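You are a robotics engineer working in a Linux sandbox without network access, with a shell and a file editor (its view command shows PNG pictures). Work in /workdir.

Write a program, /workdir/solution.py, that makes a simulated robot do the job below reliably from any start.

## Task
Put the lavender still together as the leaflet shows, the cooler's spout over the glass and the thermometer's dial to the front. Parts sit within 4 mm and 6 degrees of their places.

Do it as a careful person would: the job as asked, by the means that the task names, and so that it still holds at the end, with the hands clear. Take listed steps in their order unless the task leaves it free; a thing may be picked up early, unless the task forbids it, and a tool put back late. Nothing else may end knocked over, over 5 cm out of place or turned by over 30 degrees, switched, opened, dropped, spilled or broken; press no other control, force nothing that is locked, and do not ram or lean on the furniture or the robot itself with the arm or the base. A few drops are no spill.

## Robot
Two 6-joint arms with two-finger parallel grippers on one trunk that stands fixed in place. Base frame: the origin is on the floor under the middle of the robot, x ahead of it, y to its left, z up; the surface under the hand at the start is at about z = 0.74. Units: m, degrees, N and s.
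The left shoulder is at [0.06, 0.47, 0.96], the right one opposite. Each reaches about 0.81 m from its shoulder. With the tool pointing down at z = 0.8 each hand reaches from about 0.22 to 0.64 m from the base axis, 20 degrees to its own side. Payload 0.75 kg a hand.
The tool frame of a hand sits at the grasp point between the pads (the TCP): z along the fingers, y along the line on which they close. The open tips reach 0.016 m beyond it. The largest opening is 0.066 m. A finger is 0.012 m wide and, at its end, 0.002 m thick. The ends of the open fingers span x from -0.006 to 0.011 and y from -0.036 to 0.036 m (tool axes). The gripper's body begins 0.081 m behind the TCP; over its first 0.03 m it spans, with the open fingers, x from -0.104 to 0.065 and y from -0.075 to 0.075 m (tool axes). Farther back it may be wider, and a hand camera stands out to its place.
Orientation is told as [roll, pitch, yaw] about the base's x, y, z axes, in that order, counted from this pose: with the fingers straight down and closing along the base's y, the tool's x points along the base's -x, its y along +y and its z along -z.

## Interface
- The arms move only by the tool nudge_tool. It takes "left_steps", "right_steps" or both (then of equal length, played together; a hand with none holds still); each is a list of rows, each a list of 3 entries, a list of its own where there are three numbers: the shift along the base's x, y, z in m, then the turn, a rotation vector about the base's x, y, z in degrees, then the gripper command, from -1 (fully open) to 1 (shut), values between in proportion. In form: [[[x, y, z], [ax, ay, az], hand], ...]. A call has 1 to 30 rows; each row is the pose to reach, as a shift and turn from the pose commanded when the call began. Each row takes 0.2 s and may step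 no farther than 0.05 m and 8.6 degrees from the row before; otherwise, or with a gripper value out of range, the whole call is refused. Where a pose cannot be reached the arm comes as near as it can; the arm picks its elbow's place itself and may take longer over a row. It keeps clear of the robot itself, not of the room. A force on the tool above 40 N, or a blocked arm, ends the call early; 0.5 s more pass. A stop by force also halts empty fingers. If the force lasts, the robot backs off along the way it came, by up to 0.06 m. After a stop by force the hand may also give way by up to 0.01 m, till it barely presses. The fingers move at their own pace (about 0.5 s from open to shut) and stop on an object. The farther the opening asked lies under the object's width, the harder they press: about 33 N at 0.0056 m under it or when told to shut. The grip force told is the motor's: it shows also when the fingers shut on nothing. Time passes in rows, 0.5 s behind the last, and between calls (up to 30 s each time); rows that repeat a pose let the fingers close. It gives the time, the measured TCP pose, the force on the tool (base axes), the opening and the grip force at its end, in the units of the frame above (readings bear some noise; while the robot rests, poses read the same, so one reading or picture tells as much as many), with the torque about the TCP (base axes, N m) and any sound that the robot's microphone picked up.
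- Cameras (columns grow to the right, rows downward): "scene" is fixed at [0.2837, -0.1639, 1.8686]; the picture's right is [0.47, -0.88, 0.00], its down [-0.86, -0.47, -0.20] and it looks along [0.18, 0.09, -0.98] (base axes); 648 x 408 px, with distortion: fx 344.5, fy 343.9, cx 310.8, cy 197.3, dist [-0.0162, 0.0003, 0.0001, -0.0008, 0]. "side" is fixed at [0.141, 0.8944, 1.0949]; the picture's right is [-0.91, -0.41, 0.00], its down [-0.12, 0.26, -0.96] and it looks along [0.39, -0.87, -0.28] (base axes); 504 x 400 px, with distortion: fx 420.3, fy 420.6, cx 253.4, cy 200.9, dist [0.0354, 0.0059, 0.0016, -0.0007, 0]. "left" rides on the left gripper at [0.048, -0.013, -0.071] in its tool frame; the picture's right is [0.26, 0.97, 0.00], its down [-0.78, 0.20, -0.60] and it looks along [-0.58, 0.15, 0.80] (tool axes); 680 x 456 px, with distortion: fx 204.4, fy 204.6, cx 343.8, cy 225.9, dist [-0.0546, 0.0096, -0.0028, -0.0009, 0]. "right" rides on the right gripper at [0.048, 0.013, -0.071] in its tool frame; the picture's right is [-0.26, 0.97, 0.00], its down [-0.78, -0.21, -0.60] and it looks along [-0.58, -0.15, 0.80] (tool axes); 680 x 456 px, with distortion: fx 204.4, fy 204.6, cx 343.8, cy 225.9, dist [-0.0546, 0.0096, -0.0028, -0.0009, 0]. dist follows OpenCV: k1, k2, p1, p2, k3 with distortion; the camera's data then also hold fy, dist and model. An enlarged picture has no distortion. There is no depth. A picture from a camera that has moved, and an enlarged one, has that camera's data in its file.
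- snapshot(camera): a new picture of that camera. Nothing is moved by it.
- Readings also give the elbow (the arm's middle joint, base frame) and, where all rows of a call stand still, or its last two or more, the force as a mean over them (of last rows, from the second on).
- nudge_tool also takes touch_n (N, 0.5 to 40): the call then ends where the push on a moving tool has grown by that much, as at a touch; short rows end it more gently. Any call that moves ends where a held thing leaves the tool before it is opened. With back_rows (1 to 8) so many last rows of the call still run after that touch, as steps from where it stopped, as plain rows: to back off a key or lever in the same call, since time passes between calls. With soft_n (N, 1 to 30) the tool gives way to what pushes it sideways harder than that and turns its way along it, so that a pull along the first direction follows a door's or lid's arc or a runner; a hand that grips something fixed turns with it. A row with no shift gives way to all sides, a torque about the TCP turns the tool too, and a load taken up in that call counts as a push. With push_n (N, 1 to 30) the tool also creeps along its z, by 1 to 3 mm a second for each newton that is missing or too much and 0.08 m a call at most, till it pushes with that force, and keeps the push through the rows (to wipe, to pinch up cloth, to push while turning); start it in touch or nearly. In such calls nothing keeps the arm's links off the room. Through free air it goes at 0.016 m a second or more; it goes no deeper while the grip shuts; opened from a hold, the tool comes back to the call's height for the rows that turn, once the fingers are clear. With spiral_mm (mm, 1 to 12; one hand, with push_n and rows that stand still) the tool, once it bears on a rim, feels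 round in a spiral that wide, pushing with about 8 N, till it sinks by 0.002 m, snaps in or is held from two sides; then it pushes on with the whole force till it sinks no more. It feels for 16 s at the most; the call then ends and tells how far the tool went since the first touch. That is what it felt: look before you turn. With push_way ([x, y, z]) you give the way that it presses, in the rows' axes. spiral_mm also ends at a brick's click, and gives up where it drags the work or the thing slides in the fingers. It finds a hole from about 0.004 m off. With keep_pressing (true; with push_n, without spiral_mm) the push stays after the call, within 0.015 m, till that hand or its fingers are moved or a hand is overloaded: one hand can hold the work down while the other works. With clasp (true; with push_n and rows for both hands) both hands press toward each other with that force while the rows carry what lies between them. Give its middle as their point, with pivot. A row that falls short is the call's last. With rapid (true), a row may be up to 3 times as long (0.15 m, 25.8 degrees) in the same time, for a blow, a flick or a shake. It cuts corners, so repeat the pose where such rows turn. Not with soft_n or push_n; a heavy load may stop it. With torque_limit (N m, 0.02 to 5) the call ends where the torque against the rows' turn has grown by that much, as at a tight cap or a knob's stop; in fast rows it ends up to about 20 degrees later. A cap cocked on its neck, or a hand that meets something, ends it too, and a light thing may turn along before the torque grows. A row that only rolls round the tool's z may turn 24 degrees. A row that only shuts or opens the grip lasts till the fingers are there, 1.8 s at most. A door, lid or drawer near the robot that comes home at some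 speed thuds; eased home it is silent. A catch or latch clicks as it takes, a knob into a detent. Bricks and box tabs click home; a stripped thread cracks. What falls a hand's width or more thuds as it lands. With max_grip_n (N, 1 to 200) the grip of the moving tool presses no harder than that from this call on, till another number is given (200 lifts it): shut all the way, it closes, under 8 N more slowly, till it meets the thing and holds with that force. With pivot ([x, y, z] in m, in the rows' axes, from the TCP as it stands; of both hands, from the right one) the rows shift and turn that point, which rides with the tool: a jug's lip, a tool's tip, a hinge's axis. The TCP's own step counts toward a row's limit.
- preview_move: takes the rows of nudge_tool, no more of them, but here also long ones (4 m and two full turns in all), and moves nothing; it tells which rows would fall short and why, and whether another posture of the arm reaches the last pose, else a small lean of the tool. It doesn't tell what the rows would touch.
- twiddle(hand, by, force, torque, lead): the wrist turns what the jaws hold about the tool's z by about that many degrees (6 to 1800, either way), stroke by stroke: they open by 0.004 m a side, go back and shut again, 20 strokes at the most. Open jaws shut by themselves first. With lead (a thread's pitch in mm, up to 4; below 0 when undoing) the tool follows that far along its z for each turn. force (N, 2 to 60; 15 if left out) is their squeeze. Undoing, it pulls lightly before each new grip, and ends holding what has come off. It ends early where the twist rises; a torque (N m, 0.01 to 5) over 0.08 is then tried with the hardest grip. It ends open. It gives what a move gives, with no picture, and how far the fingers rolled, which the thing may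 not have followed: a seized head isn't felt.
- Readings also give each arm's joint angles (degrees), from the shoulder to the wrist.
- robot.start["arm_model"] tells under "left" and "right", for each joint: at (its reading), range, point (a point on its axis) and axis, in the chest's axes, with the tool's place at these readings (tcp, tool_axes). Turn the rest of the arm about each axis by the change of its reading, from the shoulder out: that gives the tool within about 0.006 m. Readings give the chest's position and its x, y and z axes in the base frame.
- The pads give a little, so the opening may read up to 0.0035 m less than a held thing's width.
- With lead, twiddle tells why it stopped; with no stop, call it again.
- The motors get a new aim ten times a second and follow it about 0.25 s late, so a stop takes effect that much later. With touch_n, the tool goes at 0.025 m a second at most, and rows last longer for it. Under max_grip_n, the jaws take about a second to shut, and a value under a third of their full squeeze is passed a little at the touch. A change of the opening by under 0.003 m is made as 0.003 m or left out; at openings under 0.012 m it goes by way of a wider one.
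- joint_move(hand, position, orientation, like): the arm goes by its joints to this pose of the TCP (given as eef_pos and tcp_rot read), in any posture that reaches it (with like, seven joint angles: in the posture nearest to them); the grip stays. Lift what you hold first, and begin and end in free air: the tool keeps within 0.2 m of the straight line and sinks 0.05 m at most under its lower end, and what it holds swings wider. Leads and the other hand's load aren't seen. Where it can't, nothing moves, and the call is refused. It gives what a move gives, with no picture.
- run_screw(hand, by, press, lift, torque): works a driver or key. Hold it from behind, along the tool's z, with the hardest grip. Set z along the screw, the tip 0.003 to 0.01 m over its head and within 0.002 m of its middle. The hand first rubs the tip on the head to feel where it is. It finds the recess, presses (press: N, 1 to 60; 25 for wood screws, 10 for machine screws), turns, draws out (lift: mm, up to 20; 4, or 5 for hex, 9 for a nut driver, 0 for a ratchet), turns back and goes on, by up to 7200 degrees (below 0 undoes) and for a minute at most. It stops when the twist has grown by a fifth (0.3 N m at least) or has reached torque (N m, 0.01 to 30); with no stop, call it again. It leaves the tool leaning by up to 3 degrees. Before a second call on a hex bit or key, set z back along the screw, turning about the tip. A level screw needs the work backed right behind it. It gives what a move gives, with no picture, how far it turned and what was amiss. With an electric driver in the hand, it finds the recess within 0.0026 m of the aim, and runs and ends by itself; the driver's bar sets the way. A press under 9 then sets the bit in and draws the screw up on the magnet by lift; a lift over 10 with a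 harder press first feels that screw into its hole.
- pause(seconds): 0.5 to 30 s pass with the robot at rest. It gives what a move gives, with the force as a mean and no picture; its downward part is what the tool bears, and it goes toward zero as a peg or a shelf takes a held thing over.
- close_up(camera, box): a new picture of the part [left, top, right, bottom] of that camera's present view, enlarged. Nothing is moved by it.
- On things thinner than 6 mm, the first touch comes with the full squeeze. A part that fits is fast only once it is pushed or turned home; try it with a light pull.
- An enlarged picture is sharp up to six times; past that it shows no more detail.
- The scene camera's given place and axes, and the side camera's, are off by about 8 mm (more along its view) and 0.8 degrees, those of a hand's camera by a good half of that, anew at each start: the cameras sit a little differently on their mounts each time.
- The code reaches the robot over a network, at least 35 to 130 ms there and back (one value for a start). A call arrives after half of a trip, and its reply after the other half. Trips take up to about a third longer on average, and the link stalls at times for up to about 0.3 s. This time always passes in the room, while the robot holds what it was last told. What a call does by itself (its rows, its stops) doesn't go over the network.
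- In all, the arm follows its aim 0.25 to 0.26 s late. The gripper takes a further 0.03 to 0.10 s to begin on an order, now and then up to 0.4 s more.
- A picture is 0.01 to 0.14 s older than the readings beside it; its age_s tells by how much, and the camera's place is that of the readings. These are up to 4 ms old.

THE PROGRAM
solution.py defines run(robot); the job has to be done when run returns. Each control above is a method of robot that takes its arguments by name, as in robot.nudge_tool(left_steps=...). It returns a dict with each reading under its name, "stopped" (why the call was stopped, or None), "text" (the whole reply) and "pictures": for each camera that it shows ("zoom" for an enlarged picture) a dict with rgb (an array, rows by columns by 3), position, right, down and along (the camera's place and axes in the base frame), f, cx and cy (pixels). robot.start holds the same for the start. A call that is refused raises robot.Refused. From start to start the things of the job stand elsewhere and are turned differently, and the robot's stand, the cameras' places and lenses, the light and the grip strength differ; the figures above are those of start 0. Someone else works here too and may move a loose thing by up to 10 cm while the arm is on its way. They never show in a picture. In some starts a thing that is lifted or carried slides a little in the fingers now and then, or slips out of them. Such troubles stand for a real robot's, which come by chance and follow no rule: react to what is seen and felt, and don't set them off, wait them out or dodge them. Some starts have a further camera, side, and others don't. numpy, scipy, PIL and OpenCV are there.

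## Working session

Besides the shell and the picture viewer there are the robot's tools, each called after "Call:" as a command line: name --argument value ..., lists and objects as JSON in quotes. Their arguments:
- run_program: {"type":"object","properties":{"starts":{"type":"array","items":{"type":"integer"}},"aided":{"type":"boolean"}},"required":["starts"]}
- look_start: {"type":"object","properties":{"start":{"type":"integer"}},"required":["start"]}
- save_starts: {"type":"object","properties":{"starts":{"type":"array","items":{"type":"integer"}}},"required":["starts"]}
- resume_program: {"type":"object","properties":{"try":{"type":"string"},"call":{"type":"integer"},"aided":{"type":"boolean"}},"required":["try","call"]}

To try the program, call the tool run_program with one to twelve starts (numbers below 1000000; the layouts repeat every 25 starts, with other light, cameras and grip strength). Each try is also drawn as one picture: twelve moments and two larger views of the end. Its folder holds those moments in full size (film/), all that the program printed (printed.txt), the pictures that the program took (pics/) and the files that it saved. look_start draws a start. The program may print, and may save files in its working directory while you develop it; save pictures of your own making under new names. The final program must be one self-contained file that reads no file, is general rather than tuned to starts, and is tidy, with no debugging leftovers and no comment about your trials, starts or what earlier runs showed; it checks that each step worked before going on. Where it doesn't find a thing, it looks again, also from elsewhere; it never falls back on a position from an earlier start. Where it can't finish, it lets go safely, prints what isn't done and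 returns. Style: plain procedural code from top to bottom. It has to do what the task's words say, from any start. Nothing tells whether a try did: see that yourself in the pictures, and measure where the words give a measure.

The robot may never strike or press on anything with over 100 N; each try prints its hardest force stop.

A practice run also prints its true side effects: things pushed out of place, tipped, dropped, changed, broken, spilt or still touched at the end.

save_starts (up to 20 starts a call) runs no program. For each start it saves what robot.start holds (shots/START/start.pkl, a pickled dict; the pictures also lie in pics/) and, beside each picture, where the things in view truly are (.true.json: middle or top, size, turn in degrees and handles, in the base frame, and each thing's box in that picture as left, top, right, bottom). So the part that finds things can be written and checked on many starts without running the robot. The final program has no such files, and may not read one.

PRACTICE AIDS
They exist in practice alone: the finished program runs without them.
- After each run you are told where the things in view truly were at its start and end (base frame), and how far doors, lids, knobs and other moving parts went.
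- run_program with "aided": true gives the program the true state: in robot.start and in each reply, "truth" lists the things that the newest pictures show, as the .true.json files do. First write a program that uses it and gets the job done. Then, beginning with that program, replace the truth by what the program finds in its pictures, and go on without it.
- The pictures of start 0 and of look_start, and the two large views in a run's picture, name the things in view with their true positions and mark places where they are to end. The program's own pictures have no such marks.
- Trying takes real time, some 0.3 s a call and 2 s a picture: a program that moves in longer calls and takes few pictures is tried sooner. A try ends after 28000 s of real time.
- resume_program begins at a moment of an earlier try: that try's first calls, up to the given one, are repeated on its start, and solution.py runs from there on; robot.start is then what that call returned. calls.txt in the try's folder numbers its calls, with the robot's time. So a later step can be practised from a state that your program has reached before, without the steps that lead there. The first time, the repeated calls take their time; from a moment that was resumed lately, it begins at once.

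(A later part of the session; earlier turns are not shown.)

```bash
cd /workdir && ls -la . src dev runs && cat src/00_head.py src/10_shapes.py
```

```text
.:
total 48
drwxr-xr-x  9 agent agent 4096 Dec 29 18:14 .
drwxr-xr-x 22 root  root  4096 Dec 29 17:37 ..
drwxr-xr-x  2 agent agent 4096 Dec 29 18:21 dev
drwxr-xr-x  2 agent agent 4096 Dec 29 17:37 pics
drwxr-xr-x 11 agent agent 4096 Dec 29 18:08 runs
drwxr-xr-x 27 agent agent 4096 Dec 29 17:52 shots
-rw-r--r--  1 agent agent 6374 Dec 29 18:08 solution.py
drwxr-xr-x  2 agent agent 4096 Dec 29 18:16 src
drwxr-xr-x  3 agent agent 4096 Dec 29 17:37 start0
drwxr-xr-x  2 agent agent 4096 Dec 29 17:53 v

dev:
total 124
drwxr-xr-x 2 agent agent  4096 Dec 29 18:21 .
drwxr-xr-x 9 agent agent  4096 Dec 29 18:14 ..
-rw-r--r-- 1 agent agent  2907 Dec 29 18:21 ba.py
-rw-r--r-- 1 agent agent  2526 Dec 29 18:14 base.py
-rw-r--r-- 1 agent agent  3201 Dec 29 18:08 collect.py
-rw-r--r-- 1 agent agent  3116 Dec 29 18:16 fingers.py
-rw-r--r-- 1 agent agent  1302 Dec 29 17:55 kin0.py
-rw-r--r-- 1 agent agent  1871 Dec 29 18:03 kin1.py
-rw-r--r-- 1 agent agent 14709 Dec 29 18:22 loc0.pkl
-rw-r--r-- 1 agent agent 14709 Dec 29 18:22 loc10.pkl
-rw-r--r-- 1 agent agent 14686 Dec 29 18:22 loc4.pkl
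-rw-r--r-- 1 agent agent  2457 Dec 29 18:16 localize.py
-rw-r--r-- 1 agent agent  8433 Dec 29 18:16 mounts.pkl
-rw-r--r-- 1 agent agent  1180 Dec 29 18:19 over.py
-rw-r--r-- 1 agent agent  1981 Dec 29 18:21 shapefit.py
-rw-r--r-- 1 agent agent  5044 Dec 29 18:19 shapes_v0.py
-rw-r--r-- 1 agent agent  5130 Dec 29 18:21 shapes_v1.py
-rw-r--r-- 1 agent agent   412 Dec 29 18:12 view0.py

runs:
total 44
drwxr-xr-x 11 agent agent 4096 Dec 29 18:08 .
drwxr-xr-x  9 agent agent 4096 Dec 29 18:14 ..
drwxr-xr-x  3 agent agent 4096 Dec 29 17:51 002_start1
drwxr-xr-x  4 agent agent 4096 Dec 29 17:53 004_start0
drwxr-xr-x  4 agent agent 4096 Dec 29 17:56 005_start4
drwxr-xr-x  4 agent agent 4096 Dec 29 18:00 006_start0
drwxr-xr-x  4 agent agent 4096 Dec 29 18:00 006_start10
drwxr-xr-x  4 agent agent 4096 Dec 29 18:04 007_start0
drwxr-xr-x  4 agent agent 4096 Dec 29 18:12 008_start0
drwxr-xr-x  4 agent agent 4096 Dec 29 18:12 008_start10
drwxr-xr-x  4 agent agent 4096 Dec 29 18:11 008_start4

src:
total 40
drwxr-xr-x 2 agent agent 4096 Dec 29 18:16 .
drwxr-xr-x 9 agent agent 4096 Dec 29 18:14 ..
-rw-r--r-- 1 agent agent 1177 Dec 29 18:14 00_head.py
-rw-r--r-- 1 agent agent 5463 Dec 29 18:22 10_shapes.py
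-rw-r--r-- 1 agent agent 8213 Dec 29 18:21 20_mesh.py
-rw-r--r-- 1 agent agent 7675 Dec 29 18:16 30_match.py
import cv2
import numpy as np
from scipy.spatial.transform import Rotation

MM = 0.001
DEG = np.pi / 180
TABLE = 0.74


# ---------------------------------------------------------------- geometry

def turn(vector):
    return Rotation.from_rotvec(vector).as_matrix()


def turn_of(matrix):
    return Rotation.from_matrix(matrix).as_rotvec()


def about_y(angle):
    c, s = np.cos(angle), np.sin(angle)
    return np.array([[c, 0, s], [0, 1, 0], [-s, 0, c]])


def about_z(angle):
    c, s = np.cos(angle), np.sin(angle)
    return np.array([[c, -s, 0], [s, c, 0], [0, 0, 1]])


def frame(position=(0, 0, 0), axes=np.eye(3)):
    pose = np.eye(4)
    pose[:3, :3], pose[:3, 3] = axes, position
    return pose


def inverse(pose):
    return frame(-pose[:3, :3].T @ pose[:3, 3], pose[:3, :3].T)


def apply(pose, points):
    return np.asarray(points) @ pose[:3, :3].T + pose[:3, 3]


def unit(vectors):
    return vectors / np.maximum(np.linalg.norm(vectors, axis=-1, keepdims=True), 1e-12)


def wrap(angle, period=2 * np.pi):
    return (angle + period / 2) % period - period / 2


def yaw_of(pose):
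    return np.arctan2(pose[1, 0] - pose[0, 1], pose[0, 0] + pose[1, 1])


# ---------------------------------------------------------------- the parts (mm, each standing on z = 0)

PAINTS = ["copper", "brass", "wood", "oak", "black", "steel", "lavender", "glass", "blue", "white", "marble", "other"]


def hoop(inner, outer, low, high):
    return [(inner, low), (outer, low), (outer, high), (inner, high), (inner, low)]


def bead(radius, z, thick):
    return [(radius + thick * np.cos(a), z + thick * np.sin(a)) for a in np.arange(9) * np.pi / 4]


SHAPES = {
    "board": [("box", "wood", [(-80.8, -154.1, 0), (82.2, 154.2, 14.9)])]
             + [("round", "brass", [(r - 4, 15), (r, 19.8), (r, 21), (r - 1.6, 21.4), (r - 2.3, 18.6), (r - 4, 15)], (x, y, 0))
                for r, x, y in [(51, 18.1, 85.1), (28.9, 18.1, 85.1), (32, 18.2, -85.1), (26.1, -43.8, -85.1)]],
    "rest": [("box", "wood", [(-25.2, -194.6, 0), (25.4, 59.4, 11)]),
             ("round", "wood", [(0, 12), (15.9, 11.9), (15.9, 99.6), (0, 100.5)]),
             ("round", "wood", [(0, 12), (16, 11.6), (15.8, 25.6), (0, 27)], (0, -170, 0)),
             ("round", "wood", [(0, 12), (11, 11.7), (10.9, 39.6), (0, 40)], (0, 46, 0))],
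    "burner": [("round", "brass", [(0, 0), (23, 0), (24.5, 1.4), (24.8, 21.8), (23.9, 23.9), (8.8, 29.6), (8.8, 35.7), (0, 35)]),
               ("round", "white", [(0, 35.9), (3.8, 36.7), (3.9, 40.8), (2.9, 41.8), (0, 42)])],
    "glass": [("round", "glass", [(0, 0), (21.8, 0), (22, 49.2), (0, 50.5)]),
              ("round", "blue", bead(21.2, 50.6, 1.2))],
    "stove": [("round", "black", hoop(43.3, 47.1, 0, 9.5)), ("round", "black", hoop(43.4, 47, 39.9, 57.5))]
             + [("box", "black", [(43.8, -4.9, 8.3), (46.4, 4.6, 40.1)], angle) for angle in range(30, 360, 60)],
    "pedestal": [("round", "oak", [(0, 0), (26.7, 0), (27.9, 1.5), (28, 15.6), (21, 24), (21, 41.7), (28, 49.8), (27.9, 72.5),
                                   (25.8, 74.7), (0, 75)])],
    "pot": [("round", "copper", [(0, 0), (37.1, 0), (41.1, 2.5), (40.9, 5.2), (47.4, 7.2), (52.7, 15.6), (56.3, 28.7), (53.2, 45.5),
                                 (49.4, 52.7), (41.7, 62.8), (27.8, 69.8), (28.2, 86.4), (28.1, 87.4), (27.1, 87.7), (26.8, 87.2),
                                 (25.7, 68), (0, 68)])]
           + [("tube", "brass", [(-14, s * 52.2, 45.7), (-12.3, s * 66, 53.9), (-7.5, s * 69, 55.6), (7.2, s * 69, 55.7),
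                                 (12.1, s * 66.1, 53.9), (14.2, s * 52.2, 45.9)], 2.4) for s in (-1, 1)],
    "bucket": [("round", "copper", [(0, 0), (36.2, 0), (36.5, 2.7), (39.8, 5.2), (43.9, 82.3), (45, 83.4), (43.5, 84.9),
                                    (42.7, 83.6), (38, 10), (0, 10)]),
               ("round", "brass", bead(41.4, 29.7, 0.9)),
               ("tube", "brass", [(-39.9, 0, 17.7), (-57.6, 0, 16.2), (-61.6, 0, 13), (-62.2, 0, 3.9)], 3.4)],
    "column": [("round", "copper", [(20, 0), (22.9, 0), (23.7, 1.9), (24.4, 6.7), (27.8, 7.5), (27.9, 47.2), (28.9, 48.7),
                                    (27.3, 49.7), (26.7, 49.3), (25.7, 10), (20.3, 10), (20, 0)]),
               ("round", "brass", bead(28, 20, 0.8))],
    "coil": [("round", "copper", hoop(19.9, 27.5, 0, 4.7)),
             ("tube", "copper", [(23.9 * np.cos(a), 24 * np.sin(a), 10.4 + a * 1.7) for a in np.arange(81) * np.pi / 8]
              + [(22.4, 0, 65.5), (0, 0, 80.1)], 3.3),
             ("round", "brass", [(0, 87), (10.9, 87.6), (11.5, 104.6), (9.5, 104.8), (8.6, 102.9), (8, 92), (0, 92)])],
    "sieve": [("round", "steel", [(0, 0), (23.5, 0), (23.4, 27.7), (0, 28)]),
              ("round", "lavender", [(0, 28), (22, 27.8), (19.5, 30.1), (0, 31)]),
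              ("round", "brass", [(0, 30), (2.8, 29.7), (2.9, 47.5), (5.8, 47.5), (5.8, 60.5), (4.7, 61.3), (0, 61.9)])],
    "dome": [("round", "copper", [(0, 0), (22.8, 0), (23.6, 1.9), (24.5, 6.5), (27.7, 7.4), (28.7, 12.7), (38.1, 22), (41.8, 33.8),
                                  (37.3, 47.9), (25.2, 58.7), (10.7, 68.8), (11, 85.5), (9.6, 85.5), (9, 72), (0, 72)]),
             ("round", "brass", bead(11, 84.9, 0.8))],
    "pipe": [("round", "copper", [(0, 104), (8.8, 103.4), (8.8, 133.4), (0, 134.1)]),
             ("round", "brass", [(0, 101), (10.3, 100.7), (10.9, 103.1), (0, 103.6)]),
             ("round", "brass", [(0, 28), (10.3, 26.8), (10.7, 29.2), (0, 30.5)], (0, -169.9, 0)),
             ("tube", "copper", [(0, 0, 118.1), (0, -66, 137), (0, -77.9, 137.2), (0, -88.5, 134), (0, -151.5, 107.2),
                                 (0, -162.8, 96.6), (0, -169.7, 80.8), (0, -170.1, 29.2)], 5.9)],
    "dial": [("disc", "brass", [(0, -6), (15, -6.1), (15.9, -5.1), (15.8, 5.3), (15.2, 5.9), (0, 6)], (0, 0, 60.6)),
             ("disc", "white", [(0, -6.4), (14, -6.5), (14.1, -6.2), (0, -6)], (0, 0, 60.6)),
             ("round", "brass", [(0, 40.5), (5.6, 40.6), (6.2, 45.8), (0, 46)])],
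}

# A finger's cross sections from the hand to the tip: z, x from, x to, y from, y to (tool axes, hand shut).
FINGER = [(-75, -16.4, 20.8, 6.8, 25.1), (-58.7, -16.2, 20.9, 6.9, 25.2), (-54.4, -23.5, 27.6, 6.5, 24.9),
          (-48.3, -22.8, 29.2, 5.8, 24.3), (-44.4, -21.6, 27.7, 5.6, 24.9), (-38.9, -19.3, 21.2, 4.9, 24.3),
          (15.9, 0.4, 10.0, -0.4, 1.2)]


def finger_shape(side):
    rings = [[(x0, y0, z), (x1, y0, z), (x1, y1, z), (x0, y1, z)] for z, x0, x1, y0, y1 in FINGER]
    rings = np.array(rings + [[np.mean(rings[-1], 0)] * 4])
    return [("skin", "black", rings if side > 0 else rings[:, ::-1] * (1, -1, 1))]
```

```bash
cd /workdir && cat src/20_mesh.py src/30_match.py
```

```text
def rings_of(piece):
    """The cross sections (in mm) whose skin is this piece of a shape."""
    kind, points = piece[0], np.array(piece[2], float)
    if kind == "box":
        (x0, y0, z0), (x1, y1, z1) = points
        corners = np.array([(x0, y0), (x1, y0), (x1, y1), (x0, y1)])
        middle = np.tile(corners.mean(0), (4, 1))
        rings = np.array([np.c_[xy, np.full(4, z)] for xy, z in
                          ((middle, z0), (corners, z0), (corners, z1), (middle, z1))])
        return rings @ about_z(piece[3] * DEG).T if len(piece) > 3 else rings
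    if kind == "skin":
        return points
    if kind == "tube":
        steps = unit(np.diff(points, axis=0))
        ways = unit(np.r_[steps[:1], steps[1:] + steps[:-1], steps[-1:]])
        angles = np.arange(12)[:, None] * np.pi / 6
        side, rings = np.array([0.6, 0.64, 0.48]), []
        for point, way in zip(points, ways):
            side = unit(side - way * (side @ way))
            rings.append(point + piece[3] * (np.cos(angles) * side + np.sin(angles) * np.cross(way, side)))
        return np.array([np.tile(points[0], (12, 1))] + rings + [np.tile(points[-1], (12, 1))])
    count = 32 if points[:, 0].max() > 13 else 20
    angles = np.arange(count) * 2 * np.pi / count
    rings = np.stack([points[:, :1] * np.cos(angles), points[:, :1] * np.sin(angles),
                      np.repeat(points[:, 1:], count, 1)], -1)
    if kind == "disc":
        rings = rings @ about_y(np.pi / 2).T
    return rings + (piece[3] if len(piece) > 3 else 0)


def build_mesh(pieces):
    points, faces, paints, edges = [], [], [], []
    point_count = face_count = 0
    for piece in pieces:
        rings = rings_of(piece) * MM
        k, n = rings.shape[:2]
        v = point_count + np.arange(k * n).reshape(k, n)
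        w = np.roll(v, -1, 1)
        f = face_count + np.arange((k - 1) * n).reshape(k - 1, n)
        points.append(rings.reshape(-1, 3))
        faces.append(np.stack([v[:-1], w[:-1], w[1:], v[1:]], -1).reshape(-1, 4))
        paints.append(np.full(f.size, PAINTS.index(piece[1])))
        edges.append(np.stack([v[:-1], v[1:], np.roll(f, 1, 1), f], -1).reshape(-1, 4))
        edges.append(np.stack([v[1:-1], w[1:-1], f[:-1], f[1:]], -1).reshape(-1, 4))
        if np.allclose(rings[0], rings[-1]):
            edges.append(np.stack([v[0], w[0], f[-1], f[0]], -1))
        point_count += v.size
        face_count += f.size
    points, faces = np.concatenate(points), np.concatenate(faces)
    quads = points[faces]
    normals = np.cross(quads[:, 2] - quads[:, 0], quads[:, 3] - quads[:, 1])
    centres, edges = quads.mean(1), np.concatenate(edges)
    convex = ((centres[edges[:, 3]] - points[edges[:, :2]].mean(1)) * normals[edges[:, 2]]).sum(1) < 0
    return {"points": points, "faces": faces, "paints": np.concatenate(paints), "edges": edges[convex],
            "normals": unit(normals), "centres": centres, "areas": np.linalg.norm(normals, axis=1) / 2}


# ---------------------------------------------------------------- pictures

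def camera_pose(picture):
    axes = np.array([picture["right"], picture["down"], picture["along"]], float).T
    return frame(picture["position"], turn(turn_of(axes)))


def project(picture, points):
    """Pixels of points given in the camera's axes."""
    depth = np.maximum(points[..., 2], 0.004)
    x, y = points[..., 0] / depth, points[..., 1] / depth
    if picture.get("dist") is not None:
        k1, k2, p1, p2, k3 = picture["dist"]
        r2 = np.minimum(x * x + y * y, 9)
        scale = 1 + r2 * (k1 + r2 * (k2 + r2 * k3))
        x, y = (x * scale + 2 * p1 * x * y + p2 * (r2 + 2 * x * x),
                y * scale + 2 * p2 * x * y + p1 * (r2 + 2 * y * y))
    return np.stack([x * picture["f"] + picture["cx"], y * picture.get("fy", picture["f"]) + picture["cy"]], -1)


def inside(picture, pixels, margin=0):
    height, width = picture["rgb"].shape[:2]
    return ((pixels > margin) & (pixels < np.array([width, height]) - 1 - margin)).all(-1)


def cast(bodies, rays):
    """Depth, paint and body of the first face that each ray (z = 1) meets; bodies are in camera axes."""
    depth, paint, owner = np.full(len(rays), np.inf), np.full(len(rays), -1), np.full(len(rays), -1)
    for number, (mesh, points, normals, front) in enumerate(bodies):
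        quads = points[mesh["faces"][front]]
        ahead = quads[..., 2] > 0.002
        flat = quads[..., :2] / np.maximum(quads[..., 2:], 1e-6)
        low, high = flat.min(1), flat.max(1)
        low[~ahead.any(1)] = np.inf
        near = np.flatnonzero(((rays[:, :2] >= low.min(0, initial=np.inf))
                               & (rays[:, :2] <= high.max(0, initial=-np.inf))).all(1))
        x, y = rays[near, :1], rays[near, 1:2]
        ray, face = np.nonzero((x >= low[:, 0]) & (x <= high[:, 0]) & (y >= low[:, 1]) & (y <= high[:, 1]))
        ray = near[ray]
        sides = np.cross(quads, np.roll(quads, -1, 1))
        hit = (np.einsum("ijk,ik->ij", sides[face], rays[ray]) <= 1e-14).all(1)
        ray, face = ray[hit], face[hit]
        normal = normals[front][face]
        reach = (normal * quads[face, 0]).sum(1) / np.minimum((normal * rays[ray]).sum(1), -1e-9)
        order = np.argsort(-reach)
        order = order[(reach[order] < depth[ray[order]]) & (reach[order] > 0.002)]
        depth[ray[order]], owner[ray[order]] = reach[order], number
        paint[ray[order]] = mesh["paints"][front][face[order]]
    return depth, paint, owner


def seen_from(camera, mesh, pose):
    local = inverse(camera) @ pose
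    normals = mesh["normals"] @ local[:3, :3].T
    front = (normals * apply(local, mesh["centres"])).sum(1) < -1e-9
    return mesh, apply(local, mesh["points"]), normals, front


def outline(picture, camera, scene, wanted, spacing=6.0):
    """Points along the visible outlines of the wanted things; scene maps names to (mesh, pose)."""
    names = list(scene)
    bodies = [seen_from(camera, *scene[name]) for name in names]
    found = []
    for name in wanted:
        mesh, points, _, front = bodies[names.index(name)]
        edges = mesh["edges"][front[mesh["edges"][:, 2]] != front[mesh["edges"][:, 3]]]
        a, b = points[edges[:, 0]], points[edges[:, 1]]
        length = np.linalg.norm(project(picture, a) - project(picture, b), axis=1)
        length = np.cumsum(np.minimum(length, 2500) * (np.maximum(a[:, 2], b[:, 2]) > 0.01))
        if not len(length):
            continue
        marks = np.arange(spacing / 2, length[-1], spacing)
        index = np.searchsorted(length, marks)
        part = ((length[index] - marks) / np.diff(length, prepend=0)[index])[:, None]
        edges, a, b = edges[index], a[index], b[index]
        point = a + part * (b - a)
        face = np.where(front[edges[:, 2]], edges[:, 2], edges[:, 3])
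        outward = unit(np.cross(b - a, point))
        outward *= np.sign((outward * (point - points[mesh["faces"][face]].mean(1))).sum(1))[:, None]
        keep = (point[:, 2] > 0.012) & inside(picture, project(picture, point), 4)
        found.append([array[keep] for array in (point, unit(b - a), outward, mesh["paints"][face],
                                                np.full(len(point), names.index(name)), edges[:, :2], part)])
    if not found:
        return None
    point, along, outward, paint, body, ends, part = (np.concatenate(column) for column in zip(*found))
    pixel = project(picture, point)
    tangent = unit(project(picture, point + 1e-5 * along) - pixel)
    normal = np.c_[tangent[:, 1], -tangent[:, 0]]
    scale = ((project(picture, point + 1e-5 * outward) - pixel) * normal).sum(1) / 1e-5
    normal, scale = normal * np.sign(scale)[:, None], np.maximum(np.abs(scale), 1.0)
    beside = point + outward * (0.5 / scale)[:, None]
    depth, behind, _ = cast(bodies, beside / beside[:, 2:])
    keep = depth > point[:, 2] - 0.001 - 2 / scale
    lines = {"point": apply(camera, point), "push": (outward * scale[:, None]) @ camera[:3, :3].T, "pixel": pixel,
             "normal": normal, "scale": scale, "paint": paint, "behind": behind, "name": np.array(names)[body],
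             "ends": ends, "part": part}
    return {key: value[keep] for key, value in lines.items()} if keep.any() else None


# ---------------------------------------------------------------- matching outlines to a picture

# Clusters of each paint's colours: share, then mean and spread of log(R/G), log(G/B) and log(G).
COLOURS = {
    "copper": [(0.8, 0.55, 0.65, 4.55, 0.18, 0.25, 0.45), (0.2, 0.3, 0.3, 5.2, 0.1, 0.12, 0.3)],
    "brass": [(1, 0.2, 1.1, 4.8, 0.08, 0.4, 0.4)],
    "wood": [(1, 0.42, 0.65, 4.2, 0.08, 0.15, 0.4)],
    "oak": [(1, 0.25, 0.6, 4.9, 0.06, 0.12, 0.3)],
    "black": [(1, 0, 0, 3.3, 0.12, 0.17, 0.45)],
    "steel": [(1, 0, 0, 4.9, 0.04, 0.04, 0.35)],
    "lavender": [(1, 0.25, -0.7, 4.2, 0.2, 0.3, 0.5)],
    "glass": [(1, -0.2, -0.07, 4.85, 0.12, 0.07, 0.4)],
    "blue": [(1, -0.4, -0.4, 4.6, 0.2, 0.2, 0.4)],
    "white": [(1, 0, 0, 5.2, 0.04, 0.04, 0.3)],
    "marble": [(1, 0, 0, 5.15, 0.04, 0.04, 0.35)],
    "other": [(1, 0, 0.1, 4.6, 0.5, 0.5, 0.8)],
}


def colour_features(rgb):
    logs = np.log(rgb + 10.0)
    return np.stack([logs[..., 0] - logs[..., 1], logs[..., 1] - logs[..., 2], logs[..., 1]], -1)


def colour_table(cast_of_light):
    """How likely each of 64^3 colours is for each paint; the last row is for an unknown background."""
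    levels = np.arange(2, 256, 4, dtype=np.float32)
    rgb = np.stack(np.meshgrid(levels, levels, levels, indexing="ij"), -1).reshape(-1, 3)
    clipped = np.clip((rgb.min(1, keepdims=True) - 225) / 25, 0, 1)
    features = colour_features(rgb) - np.r_[cast_of_light, 0] * (1 - clipped)
    table = np.full((len(PAINTS) + 1, len(rgb)), 1e-4, np.float32)
    for row, paint in zip(table, PAINTS):
        for share, *numbers in COLOURS[paint]:
            mean, spread = np.reshape(numbers, (2, 3))
            row += share / spread.prod() * (1 + (((features - mean) / spread) ** 2).sum(1) / 12) ** -7.5
    table[-1] = sum(share * table[PAINTS.index(paint)] for paint, share in
                    (("marble", 0.5), ("other", 0.4), ("black", 0.1)))
    return table


def colour_cast(picture):
    """The tint of the grey and white surfaces in a picture."""
    rgb = cv2.blur(picture["rgb"], (5, 5))[::3, ::3].reshape(-1, 3)
    features = colour_features(rgb[(rgb.max(1) < 245) & (rgb.min(1) > 90)])[:, :2]
    tint = np.zeros(2)
    for width in (0.25, 0.15, 0.08, 0.05):
        near = features[np.linalg.norm(features - tint, axis=1) < width]
        tint = np.median(near, 0) if len(near) > 50 else tint
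    return tint


def colour_index(rgb):
    rgb = np.clip(rgb, 0, 255).astype(np.int32) >> 2
    return rgb[..., 0] << 12 | rgb[..., 1] << 6 | rgb[..., 2]


def prepare(picture, table):
    smooth = cv2.GaussianBlur(picture["rgb"].astype(np.float32), (0, 0), 0.7)
    return dict(picture, smooth=smooth, table=table, maps={})


def paint_map(picture, paint, blur):
    """For each pixel, the chance that it shows this paint rather than the background."""
    if (paint, blur) not in picture["maps"]:
        index = colour_index(picture["smooth"])
        own = picture["table"][paint][index]
        picture["maps"][paint, blur] = cv2.GaussianBlur(own / (own + picture["table"][-1][index]), (0, 0), blur)
    return picture["maps"][paint, blur]


def edge_choices(picture, lines, reach):
    """The three likeliest edges across each outline point: their offsets in pixels and their weights."""
    steps = np.arange(-reach - 3, reach + 4, dtype=float)
    tangent = lines["normal"][:, None, ::-1] * (1, -1)
    places = lines["pixel"][:, None] + steps[:, None] * lines["normal"][:, None]
    colours = sum(cv2.remap(picture["smooth"], (places + shift * tangent).astype(np.float32), None,
                            cv2.INTER_LINEAR, borderMode=cv2.BORDER_REPLICATE) for shift in (-1.5, 0, 1.5)) / 3
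    change = colours[:, 2:] - colours[:, :-2]
    grey = change.mean(-1, keepdims=True)
    strength = np.sqrt(grey[..., 0] ** 2 + 2.5 * ((change - grey) ** 2).sum(-1))
    index = colour_index(colours)
    table = picture["table"]
    own = table[lines["paint"][:, None], index]
    other = table[lines["behind"][:, None], index]
    stray = 0.1 * table[PAINTS.index("black")][index] * (lines["behind"] >= 0)[:, None]
    total = own + other + stray + 0.01
    own, other = 0.03 + own / total, 0.03 + (other + stray) / total
    fit = np.maximum(own[:, 1:-5], own[:, :-6]) * np.maximum(other[:, 5:-1], other[:, 6:])
    before, middle, after = strength[:, 1:-3], strength[:, 2:-2], strength[:, 3:-1]
    peak = (middle >= before) & (middle > after) & inside(picture, places[:, 3:-3], 2)
    weight = peak * fit * middle ** 2 / (middle ** 2 + 18.0 ** 2)
    offset = steps[3:-3] + 0.5 * (before - after) / np.minimum(before + after - 2 * middle, -1e-6)
    best = np.argsort(-weight * np.exp(-0.5 * (steps[3:-3] / reach) ** 2), axis=1)[:, :3]
    return np.take_along_axis(offset, best, 1).clip(-reach, reach), np.take_along_axis(weight, best, 1)


def assign(offsets, weights, expected, width):
    """For each point, the edge offset that it most likely belongs to, and how far that is to be trusted."""
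    chance = weights * np.exp(-0.5 * ((offsets - expected[:, None]) / width[:, None]) ** 2)
    total = chance.sum(1)
    return (chance * offsets).sum(1) / np.maximum(total, 1e-30), total / (total + 0.12)


def wrenches(lines):
    """How many pixels each point moves outward per unit of a shift and of a turn about the base origin."""
    return np.c_[lines["push"], np.cross(lines["point"], lines["push"])]


def twist_about(pose):
    """Takes a shift and turn in a frame's own axes to a shift and turn about the base origin."""
    twist = np.zeros((6, 6))
    twist[:3, :3] = twist[3:, 3:] = pose[:3, :3]
    twist[:3, 3:] = np.cross(pose[:3, 3], pose[:3, :3].T).T
    return twist


def moved(pose, change):
    return pose @ frame(change[:3], turn(change[3:]))


def rough_match(picture, camera, lines, twists, random):
    """Searches for the change (in standard deviations; twists: points x 6 x n) that best fits the colours."""
    pick = np.flatnonzero(lines["paint"] != lines["behind"])
    pick = random.permutation(pick)[:300]
    if len(pick) < 8:
        return np.zeros(twists.shape[2]), 0.0
    point, normal, paints, pixel = (lines[key][pick] for key in ("point", "normal", "paint", "pixel"))
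    shifts = twists[pick, :3] + np.cross(twists[pick, 3:], point[:, :, None], axis=1)
    local = apply(inverse(camera), point)[:, None] + 1e-3 * shifts.transpose(0, 2, 1) @ camera[:3, :3]
    flow = (project(picture, local) - pixel[:, None]) / 1e-3
    size = np.sqrt((flow ** 2).sum((1, 2)).mean())
    count = twists.shape[2]
    elite = np.zeros((1, count))
    root = np.eye(count) * 1.3
    for stage, tries in enumerate((2500, 800, 600, 500, 400)):
        blur = float(np.clip(np.round(size * 0.25 / 1.7 ** stage), 1, 6))
        trials = elite[random.integers(len(elite), size=tries)] + random.standard_normal((tries, count)) @ root
        trials[:len(elite)] = elite
        places = (pixel[:, None] + trials @ flow).astype(np.float32)
        scores = -0.0025 * (trials ** 2).sum(1)
        for paint in np.unique(paints):
            rows = paints == paint
            step = ((1 + blur) * normal[rows, None]).astype(np.float32)
            within, beyond = (cv2.remap(paint_map(picture, paint, blur), places[rows] + side * step, None,
                                        cv2.INTER_LINEAR, borderMode=cv2.BORDER_REPLICATE) for side in (-1, 1))
            scores += (within - beyond).sum(0) / len(pick)
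        order = np.argsort(-scores)
        elite = trials[order[:25]]
        values, axes = np.linalg.eigh(np.cov(elite.T).reshape(count, count) * 0.5 + root.T @ root * 0.03)
        root = (axes * np.sqrt(values)).T
    return elite[0], scores[order[0]]
```

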